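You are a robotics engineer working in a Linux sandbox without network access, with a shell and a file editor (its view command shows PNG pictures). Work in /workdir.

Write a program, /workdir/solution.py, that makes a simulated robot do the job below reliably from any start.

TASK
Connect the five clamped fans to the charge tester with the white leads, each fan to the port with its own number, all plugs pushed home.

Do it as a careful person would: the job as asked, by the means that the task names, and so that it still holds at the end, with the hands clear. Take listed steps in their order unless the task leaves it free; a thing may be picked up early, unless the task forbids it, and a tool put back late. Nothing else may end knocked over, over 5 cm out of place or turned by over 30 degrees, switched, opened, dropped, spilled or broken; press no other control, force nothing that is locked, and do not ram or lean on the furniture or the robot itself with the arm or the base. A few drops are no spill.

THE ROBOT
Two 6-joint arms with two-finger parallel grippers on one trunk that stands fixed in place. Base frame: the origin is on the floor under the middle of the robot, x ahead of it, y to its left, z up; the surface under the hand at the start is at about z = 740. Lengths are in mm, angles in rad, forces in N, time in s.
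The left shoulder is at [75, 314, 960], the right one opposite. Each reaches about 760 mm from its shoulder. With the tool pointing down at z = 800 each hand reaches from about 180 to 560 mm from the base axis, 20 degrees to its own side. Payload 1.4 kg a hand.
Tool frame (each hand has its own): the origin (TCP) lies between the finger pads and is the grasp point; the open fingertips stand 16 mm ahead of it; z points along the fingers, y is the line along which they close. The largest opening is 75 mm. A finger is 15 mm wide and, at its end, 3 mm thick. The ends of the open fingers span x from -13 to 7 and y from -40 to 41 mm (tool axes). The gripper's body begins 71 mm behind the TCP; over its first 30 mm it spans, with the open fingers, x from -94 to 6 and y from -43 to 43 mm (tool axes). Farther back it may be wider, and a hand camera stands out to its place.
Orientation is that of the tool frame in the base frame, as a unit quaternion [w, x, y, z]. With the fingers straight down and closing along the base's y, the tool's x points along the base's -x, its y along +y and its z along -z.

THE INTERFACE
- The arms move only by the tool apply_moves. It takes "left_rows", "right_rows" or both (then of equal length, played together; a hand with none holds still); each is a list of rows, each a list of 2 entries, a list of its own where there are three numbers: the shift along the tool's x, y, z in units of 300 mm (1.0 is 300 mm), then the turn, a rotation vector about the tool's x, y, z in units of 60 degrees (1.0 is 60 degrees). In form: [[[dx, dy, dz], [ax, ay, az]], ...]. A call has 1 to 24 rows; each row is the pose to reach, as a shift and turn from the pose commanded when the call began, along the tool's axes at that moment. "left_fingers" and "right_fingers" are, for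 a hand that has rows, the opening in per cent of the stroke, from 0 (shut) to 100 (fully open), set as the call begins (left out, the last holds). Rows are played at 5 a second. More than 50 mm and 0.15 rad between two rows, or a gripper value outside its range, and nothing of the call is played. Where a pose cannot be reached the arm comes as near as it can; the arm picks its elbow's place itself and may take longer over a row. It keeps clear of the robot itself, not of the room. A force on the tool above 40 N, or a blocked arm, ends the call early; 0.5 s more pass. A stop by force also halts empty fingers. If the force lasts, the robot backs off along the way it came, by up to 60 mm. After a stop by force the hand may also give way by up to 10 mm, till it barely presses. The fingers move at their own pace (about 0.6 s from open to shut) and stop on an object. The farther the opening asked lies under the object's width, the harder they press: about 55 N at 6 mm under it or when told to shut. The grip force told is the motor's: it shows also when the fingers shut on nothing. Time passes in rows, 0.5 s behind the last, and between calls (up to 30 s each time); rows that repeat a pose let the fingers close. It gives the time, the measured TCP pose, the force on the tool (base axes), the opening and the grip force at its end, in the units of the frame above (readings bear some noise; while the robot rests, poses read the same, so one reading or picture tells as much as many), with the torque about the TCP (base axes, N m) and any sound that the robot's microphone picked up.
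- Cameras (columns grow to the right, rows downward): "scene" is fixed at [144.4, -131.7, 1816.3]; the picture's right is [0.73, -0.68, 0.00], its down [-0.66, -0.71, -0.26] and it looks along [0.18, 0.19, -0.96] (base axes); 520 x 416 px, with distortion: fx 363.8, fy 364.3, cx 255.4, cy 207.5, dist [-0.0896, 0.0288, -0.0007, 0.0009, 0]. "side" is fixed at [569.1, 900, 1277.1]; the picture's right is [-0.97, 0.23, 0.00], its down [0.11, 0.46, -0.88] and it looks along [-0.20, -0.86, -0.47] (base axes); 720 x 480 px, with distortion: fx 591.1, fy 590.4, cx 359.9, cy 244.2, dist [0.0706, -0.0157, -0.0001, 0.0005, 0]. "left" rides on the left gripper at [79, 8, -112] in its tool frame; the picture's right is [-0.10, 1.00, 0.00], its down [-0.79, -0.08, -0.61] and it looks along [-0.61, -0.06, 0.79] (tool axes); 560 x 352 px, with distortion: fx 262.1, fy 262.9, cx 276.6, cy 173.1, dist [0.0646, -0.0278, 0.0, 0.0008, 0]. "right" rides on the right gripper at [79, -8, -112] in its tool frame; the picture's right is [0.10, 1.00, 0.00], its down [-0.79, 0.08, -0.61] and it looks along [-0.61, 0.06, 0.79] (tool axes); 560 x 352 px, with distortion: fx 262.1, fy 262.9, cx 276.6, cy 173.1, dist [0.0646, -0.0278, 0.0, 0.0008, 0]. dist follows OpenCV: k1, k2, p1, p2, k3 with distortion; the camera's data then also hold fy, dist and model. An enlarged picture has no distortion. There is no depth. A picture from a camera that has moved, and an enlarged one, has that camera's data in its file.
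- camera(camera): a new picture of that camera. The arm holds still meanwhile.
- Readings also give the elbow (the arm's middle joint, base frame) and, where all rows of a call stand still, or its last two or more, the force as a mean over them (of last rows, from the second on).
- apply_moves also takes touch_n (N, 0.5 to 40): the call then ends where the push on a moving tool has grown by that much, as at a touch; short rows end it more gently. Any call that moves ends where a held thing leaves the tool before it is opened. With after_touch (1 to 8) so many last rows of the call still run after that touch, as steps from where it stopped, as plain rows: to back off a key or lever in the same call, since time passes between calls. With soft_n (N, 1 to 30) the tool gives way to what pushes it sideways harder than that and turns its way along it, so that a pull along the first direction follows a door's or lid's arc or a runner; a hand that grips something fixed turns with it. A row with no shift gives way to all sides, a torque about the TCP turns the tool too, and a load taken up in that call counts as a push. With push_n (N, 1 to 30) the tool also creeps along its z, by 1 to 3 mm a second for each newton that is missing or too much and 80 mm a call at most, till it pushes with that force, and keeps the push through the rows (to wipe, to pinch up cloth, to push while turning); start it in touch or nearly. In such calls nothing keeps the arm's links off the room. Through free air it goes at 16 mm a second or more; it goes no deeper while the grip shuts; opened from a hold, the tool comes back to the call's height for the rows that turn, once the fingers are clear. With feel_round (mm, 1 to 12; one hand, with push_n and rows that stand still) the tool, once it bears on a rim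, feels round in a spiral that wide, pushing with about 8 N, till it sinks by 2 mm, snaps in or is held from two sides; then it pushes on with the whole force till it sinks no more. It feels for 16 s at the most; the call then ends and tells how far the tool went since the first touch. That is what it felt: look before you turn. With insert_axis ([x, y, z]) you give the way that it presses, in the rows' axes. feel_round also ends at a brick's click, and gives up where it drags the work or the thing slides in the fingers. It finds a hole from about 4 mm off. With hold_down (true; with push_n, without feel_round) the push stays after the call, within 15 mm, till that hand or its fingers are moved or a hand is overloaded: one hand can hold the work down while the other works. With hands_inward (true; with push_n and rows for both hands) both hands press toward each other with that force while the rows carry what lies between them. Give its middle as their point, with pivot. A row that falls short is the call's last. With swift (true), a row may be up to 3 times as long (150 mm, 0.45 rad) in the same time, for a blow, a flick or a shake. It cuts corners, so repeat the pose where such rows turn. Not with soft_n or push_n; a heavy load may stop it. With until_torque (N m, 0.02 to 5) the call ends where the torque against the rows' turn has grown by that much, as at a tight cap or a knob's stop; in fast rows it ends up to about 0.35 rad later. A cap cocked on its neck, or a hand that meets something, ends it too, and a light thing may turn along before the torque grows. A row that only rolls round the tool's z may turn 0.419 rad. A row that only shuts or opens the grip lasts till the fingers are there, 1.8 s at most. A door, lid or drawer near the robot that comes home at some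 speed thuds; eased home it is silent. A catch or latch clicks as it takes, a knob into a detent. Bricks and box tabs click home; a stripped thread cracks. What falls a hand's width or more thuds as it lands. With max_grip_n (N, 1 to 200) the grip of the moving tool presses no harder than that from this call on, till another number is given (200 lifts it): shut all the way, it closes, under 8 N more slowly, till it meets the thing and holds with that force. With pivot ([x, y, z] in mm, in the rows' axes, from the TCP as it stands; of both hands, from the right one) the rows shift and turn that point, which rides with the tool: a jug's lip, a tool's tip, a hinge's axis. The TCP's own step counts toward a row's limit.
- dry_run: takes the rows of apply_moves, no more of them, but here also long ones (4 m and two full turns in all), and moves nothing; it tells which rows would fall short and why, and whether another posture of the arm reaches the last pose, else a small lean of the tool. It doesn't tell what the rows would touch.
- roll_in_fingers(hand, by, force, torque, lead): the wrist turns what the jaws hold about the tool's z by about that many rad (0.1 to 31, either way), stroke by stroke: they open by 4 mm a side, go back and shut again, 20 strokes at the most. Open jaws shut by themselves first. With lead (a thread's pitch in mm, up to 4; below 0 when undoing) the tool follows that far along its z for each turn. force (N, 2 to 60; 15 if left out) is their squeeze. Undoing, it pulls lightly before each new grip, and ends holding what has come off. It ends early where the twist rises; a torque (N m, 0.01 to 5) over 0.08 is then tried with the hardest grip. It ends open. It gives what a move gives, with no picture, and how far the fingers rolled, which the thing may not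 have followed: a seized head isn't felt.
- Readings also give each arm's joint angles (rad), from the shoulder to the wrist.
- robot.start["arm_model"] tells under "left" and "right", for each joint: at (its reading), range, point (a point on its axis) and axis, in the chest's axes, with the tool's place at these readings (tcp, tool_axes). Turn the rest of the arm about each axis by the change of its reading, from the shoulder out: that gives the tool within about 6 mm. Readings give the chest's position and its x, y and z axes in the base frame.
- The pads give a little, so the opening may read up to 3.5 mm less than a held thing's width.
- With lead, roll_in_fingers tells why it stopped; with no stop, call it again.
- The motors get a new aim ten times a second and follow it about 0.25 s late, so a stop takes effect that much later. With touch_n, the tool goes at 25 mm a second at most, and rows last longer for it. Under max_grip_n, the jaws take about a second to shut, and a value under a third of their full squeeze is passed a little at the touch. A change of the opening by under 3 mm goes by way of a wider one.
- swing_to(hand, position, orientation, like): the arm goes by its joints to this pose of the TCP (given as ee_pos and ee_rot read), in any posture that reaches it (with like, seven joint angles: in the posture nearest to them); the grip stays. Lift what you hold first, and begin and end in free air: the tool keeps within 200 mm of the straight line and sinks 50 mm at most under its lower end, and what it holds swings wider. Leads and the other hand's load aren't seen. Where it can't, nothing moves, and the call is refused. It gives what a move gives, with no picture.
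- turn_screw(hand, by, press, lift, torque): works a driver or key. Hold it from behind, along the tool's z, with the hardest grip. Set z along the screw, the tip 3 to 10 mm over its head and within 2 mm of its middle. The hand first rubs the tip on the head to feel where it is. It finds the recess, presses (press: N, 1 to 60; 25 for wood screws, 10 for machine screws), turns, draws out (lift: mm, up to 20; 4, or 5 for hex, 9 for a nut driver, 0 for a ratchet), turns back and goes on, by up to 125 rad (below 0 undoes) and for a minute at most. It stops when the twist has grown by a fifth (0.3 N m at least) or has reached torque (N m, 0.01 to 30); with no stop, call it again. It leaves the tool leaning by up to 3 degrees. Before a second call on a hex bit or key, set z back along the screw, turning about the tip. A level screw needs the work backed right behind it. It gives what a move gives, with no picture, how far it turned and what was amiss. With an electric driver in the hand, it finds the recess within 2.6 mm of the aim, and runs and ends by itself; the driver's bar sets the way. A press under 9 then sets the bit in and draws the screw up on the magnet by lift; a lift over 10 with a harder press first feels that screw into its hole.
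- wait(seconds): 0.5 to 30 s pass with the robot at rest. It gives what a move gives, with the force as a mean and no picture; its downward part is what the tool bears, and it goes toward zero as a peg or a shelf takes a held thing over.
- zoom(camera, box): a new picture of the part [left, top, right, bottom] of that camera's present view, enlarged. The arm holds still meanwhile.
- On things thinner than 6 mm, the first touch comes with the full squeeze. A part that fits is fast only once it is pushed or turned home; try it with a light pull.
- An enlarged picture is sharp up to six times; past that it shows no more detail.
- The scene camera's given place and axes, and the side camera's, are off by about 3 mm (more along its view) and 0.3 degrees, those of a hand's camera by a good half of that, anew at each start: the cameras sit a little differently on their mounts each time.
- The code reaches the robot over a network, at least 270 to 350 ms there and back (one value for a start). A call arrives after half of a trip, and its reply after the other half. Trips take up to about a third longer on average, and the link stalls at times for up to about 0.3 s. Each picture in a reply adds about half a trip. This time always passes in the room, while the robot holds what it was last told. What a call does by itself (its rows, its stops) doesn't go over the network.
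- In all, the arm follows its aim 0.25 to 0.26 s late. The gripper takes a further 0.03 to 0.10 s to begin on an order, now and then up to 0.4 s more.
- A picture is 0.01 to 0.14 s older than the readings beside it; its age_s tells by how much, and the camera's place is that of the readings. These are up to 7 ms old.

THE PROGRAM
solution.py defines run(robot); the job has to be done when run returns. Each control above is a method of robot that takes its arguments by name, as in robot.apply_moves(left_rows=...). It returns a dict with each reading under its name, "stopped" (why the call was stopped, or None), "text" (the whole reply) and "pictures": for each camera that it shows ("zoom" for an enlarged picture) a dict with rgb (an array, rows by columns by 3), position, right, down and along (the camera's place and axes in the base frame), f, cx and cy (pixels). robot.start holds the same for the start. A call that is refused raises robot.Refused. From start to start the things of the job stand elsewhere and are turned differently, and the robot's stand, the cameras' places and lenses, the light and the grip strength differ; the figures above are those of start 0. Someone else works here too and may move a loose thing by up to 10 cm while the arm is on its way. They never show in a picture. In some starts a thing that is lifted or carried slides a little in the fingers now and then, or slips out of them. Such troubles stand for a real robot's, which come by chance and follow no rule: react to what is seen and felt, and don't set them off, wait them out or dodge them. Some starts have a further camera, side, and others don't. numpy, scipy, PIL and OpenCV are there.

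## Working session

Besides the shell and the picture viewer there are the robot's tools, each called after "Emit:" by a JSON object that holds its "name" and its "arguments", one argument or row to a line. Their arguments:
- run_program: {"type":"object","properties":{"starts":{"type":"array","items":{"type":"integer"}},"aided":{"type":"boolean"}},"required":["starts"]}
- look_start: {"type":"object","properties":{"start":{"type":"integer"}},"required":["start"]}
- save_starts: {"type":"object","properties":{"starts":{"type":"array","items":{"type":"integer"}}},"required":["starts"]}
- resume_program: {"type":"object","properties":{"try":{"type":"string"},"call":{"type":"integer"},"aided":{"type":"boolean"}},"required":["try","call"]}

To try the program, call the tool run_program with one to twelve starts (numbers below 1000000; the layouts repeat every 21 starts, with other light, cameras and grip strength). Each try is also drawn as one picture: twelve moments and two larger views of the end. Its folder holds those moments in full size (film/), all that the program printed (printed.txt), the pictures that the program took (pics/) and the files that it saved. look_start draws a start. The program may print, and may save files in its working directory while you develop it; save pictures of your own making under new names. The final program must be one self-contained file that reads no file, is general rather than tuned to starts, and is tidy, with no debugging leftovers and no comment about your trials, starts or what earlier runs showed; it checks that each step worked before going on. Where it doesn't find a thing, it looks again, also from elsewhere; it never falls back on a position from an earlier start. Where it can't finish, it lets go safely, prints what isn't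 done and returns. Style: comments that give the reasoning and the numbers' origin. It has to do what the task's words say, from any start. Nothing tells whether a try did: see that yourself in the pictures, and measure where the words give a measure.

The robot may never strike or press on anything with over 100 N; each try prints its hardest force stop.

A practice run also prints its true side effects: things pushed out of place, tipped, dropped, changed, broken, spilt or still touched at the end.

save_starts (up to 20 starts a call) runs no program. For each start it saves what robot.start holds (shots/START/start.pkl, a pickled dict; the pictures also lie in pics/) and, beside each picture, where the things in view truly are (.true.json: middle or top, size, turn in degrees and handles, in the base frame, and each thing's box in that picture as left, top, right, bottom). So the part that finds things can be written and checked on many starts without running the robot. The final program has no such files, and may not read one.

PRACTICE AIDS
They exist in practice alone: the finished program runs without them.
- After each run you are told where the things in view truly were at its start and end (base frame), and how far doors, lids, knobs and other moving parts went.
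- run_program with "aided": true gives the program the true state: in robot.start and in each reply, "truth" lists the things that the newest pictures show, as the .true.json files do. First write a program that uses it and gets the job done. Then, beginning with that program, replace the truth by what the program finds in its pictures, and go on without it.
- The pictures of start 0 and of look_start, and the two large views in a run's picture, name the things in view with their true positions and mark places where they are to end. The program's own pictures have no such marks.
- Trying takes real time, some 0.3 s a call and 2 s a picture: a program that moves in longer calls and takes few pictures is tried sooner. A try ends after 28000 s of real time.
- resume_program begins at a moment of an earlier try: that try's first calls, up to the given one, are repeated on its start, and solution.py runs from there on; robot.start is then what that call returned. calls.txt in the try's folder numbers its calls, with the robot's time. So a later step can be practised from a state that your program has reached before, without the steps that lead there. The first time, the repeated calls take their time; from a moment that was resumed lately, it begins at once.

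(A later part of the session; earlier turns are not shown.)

View /workdir/v/a.png

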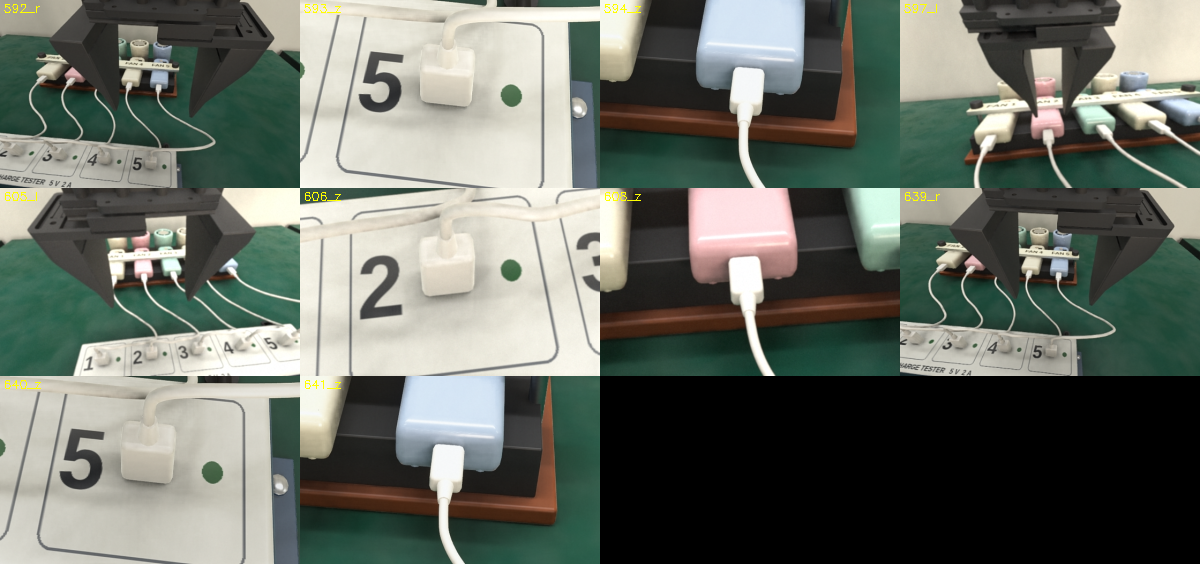

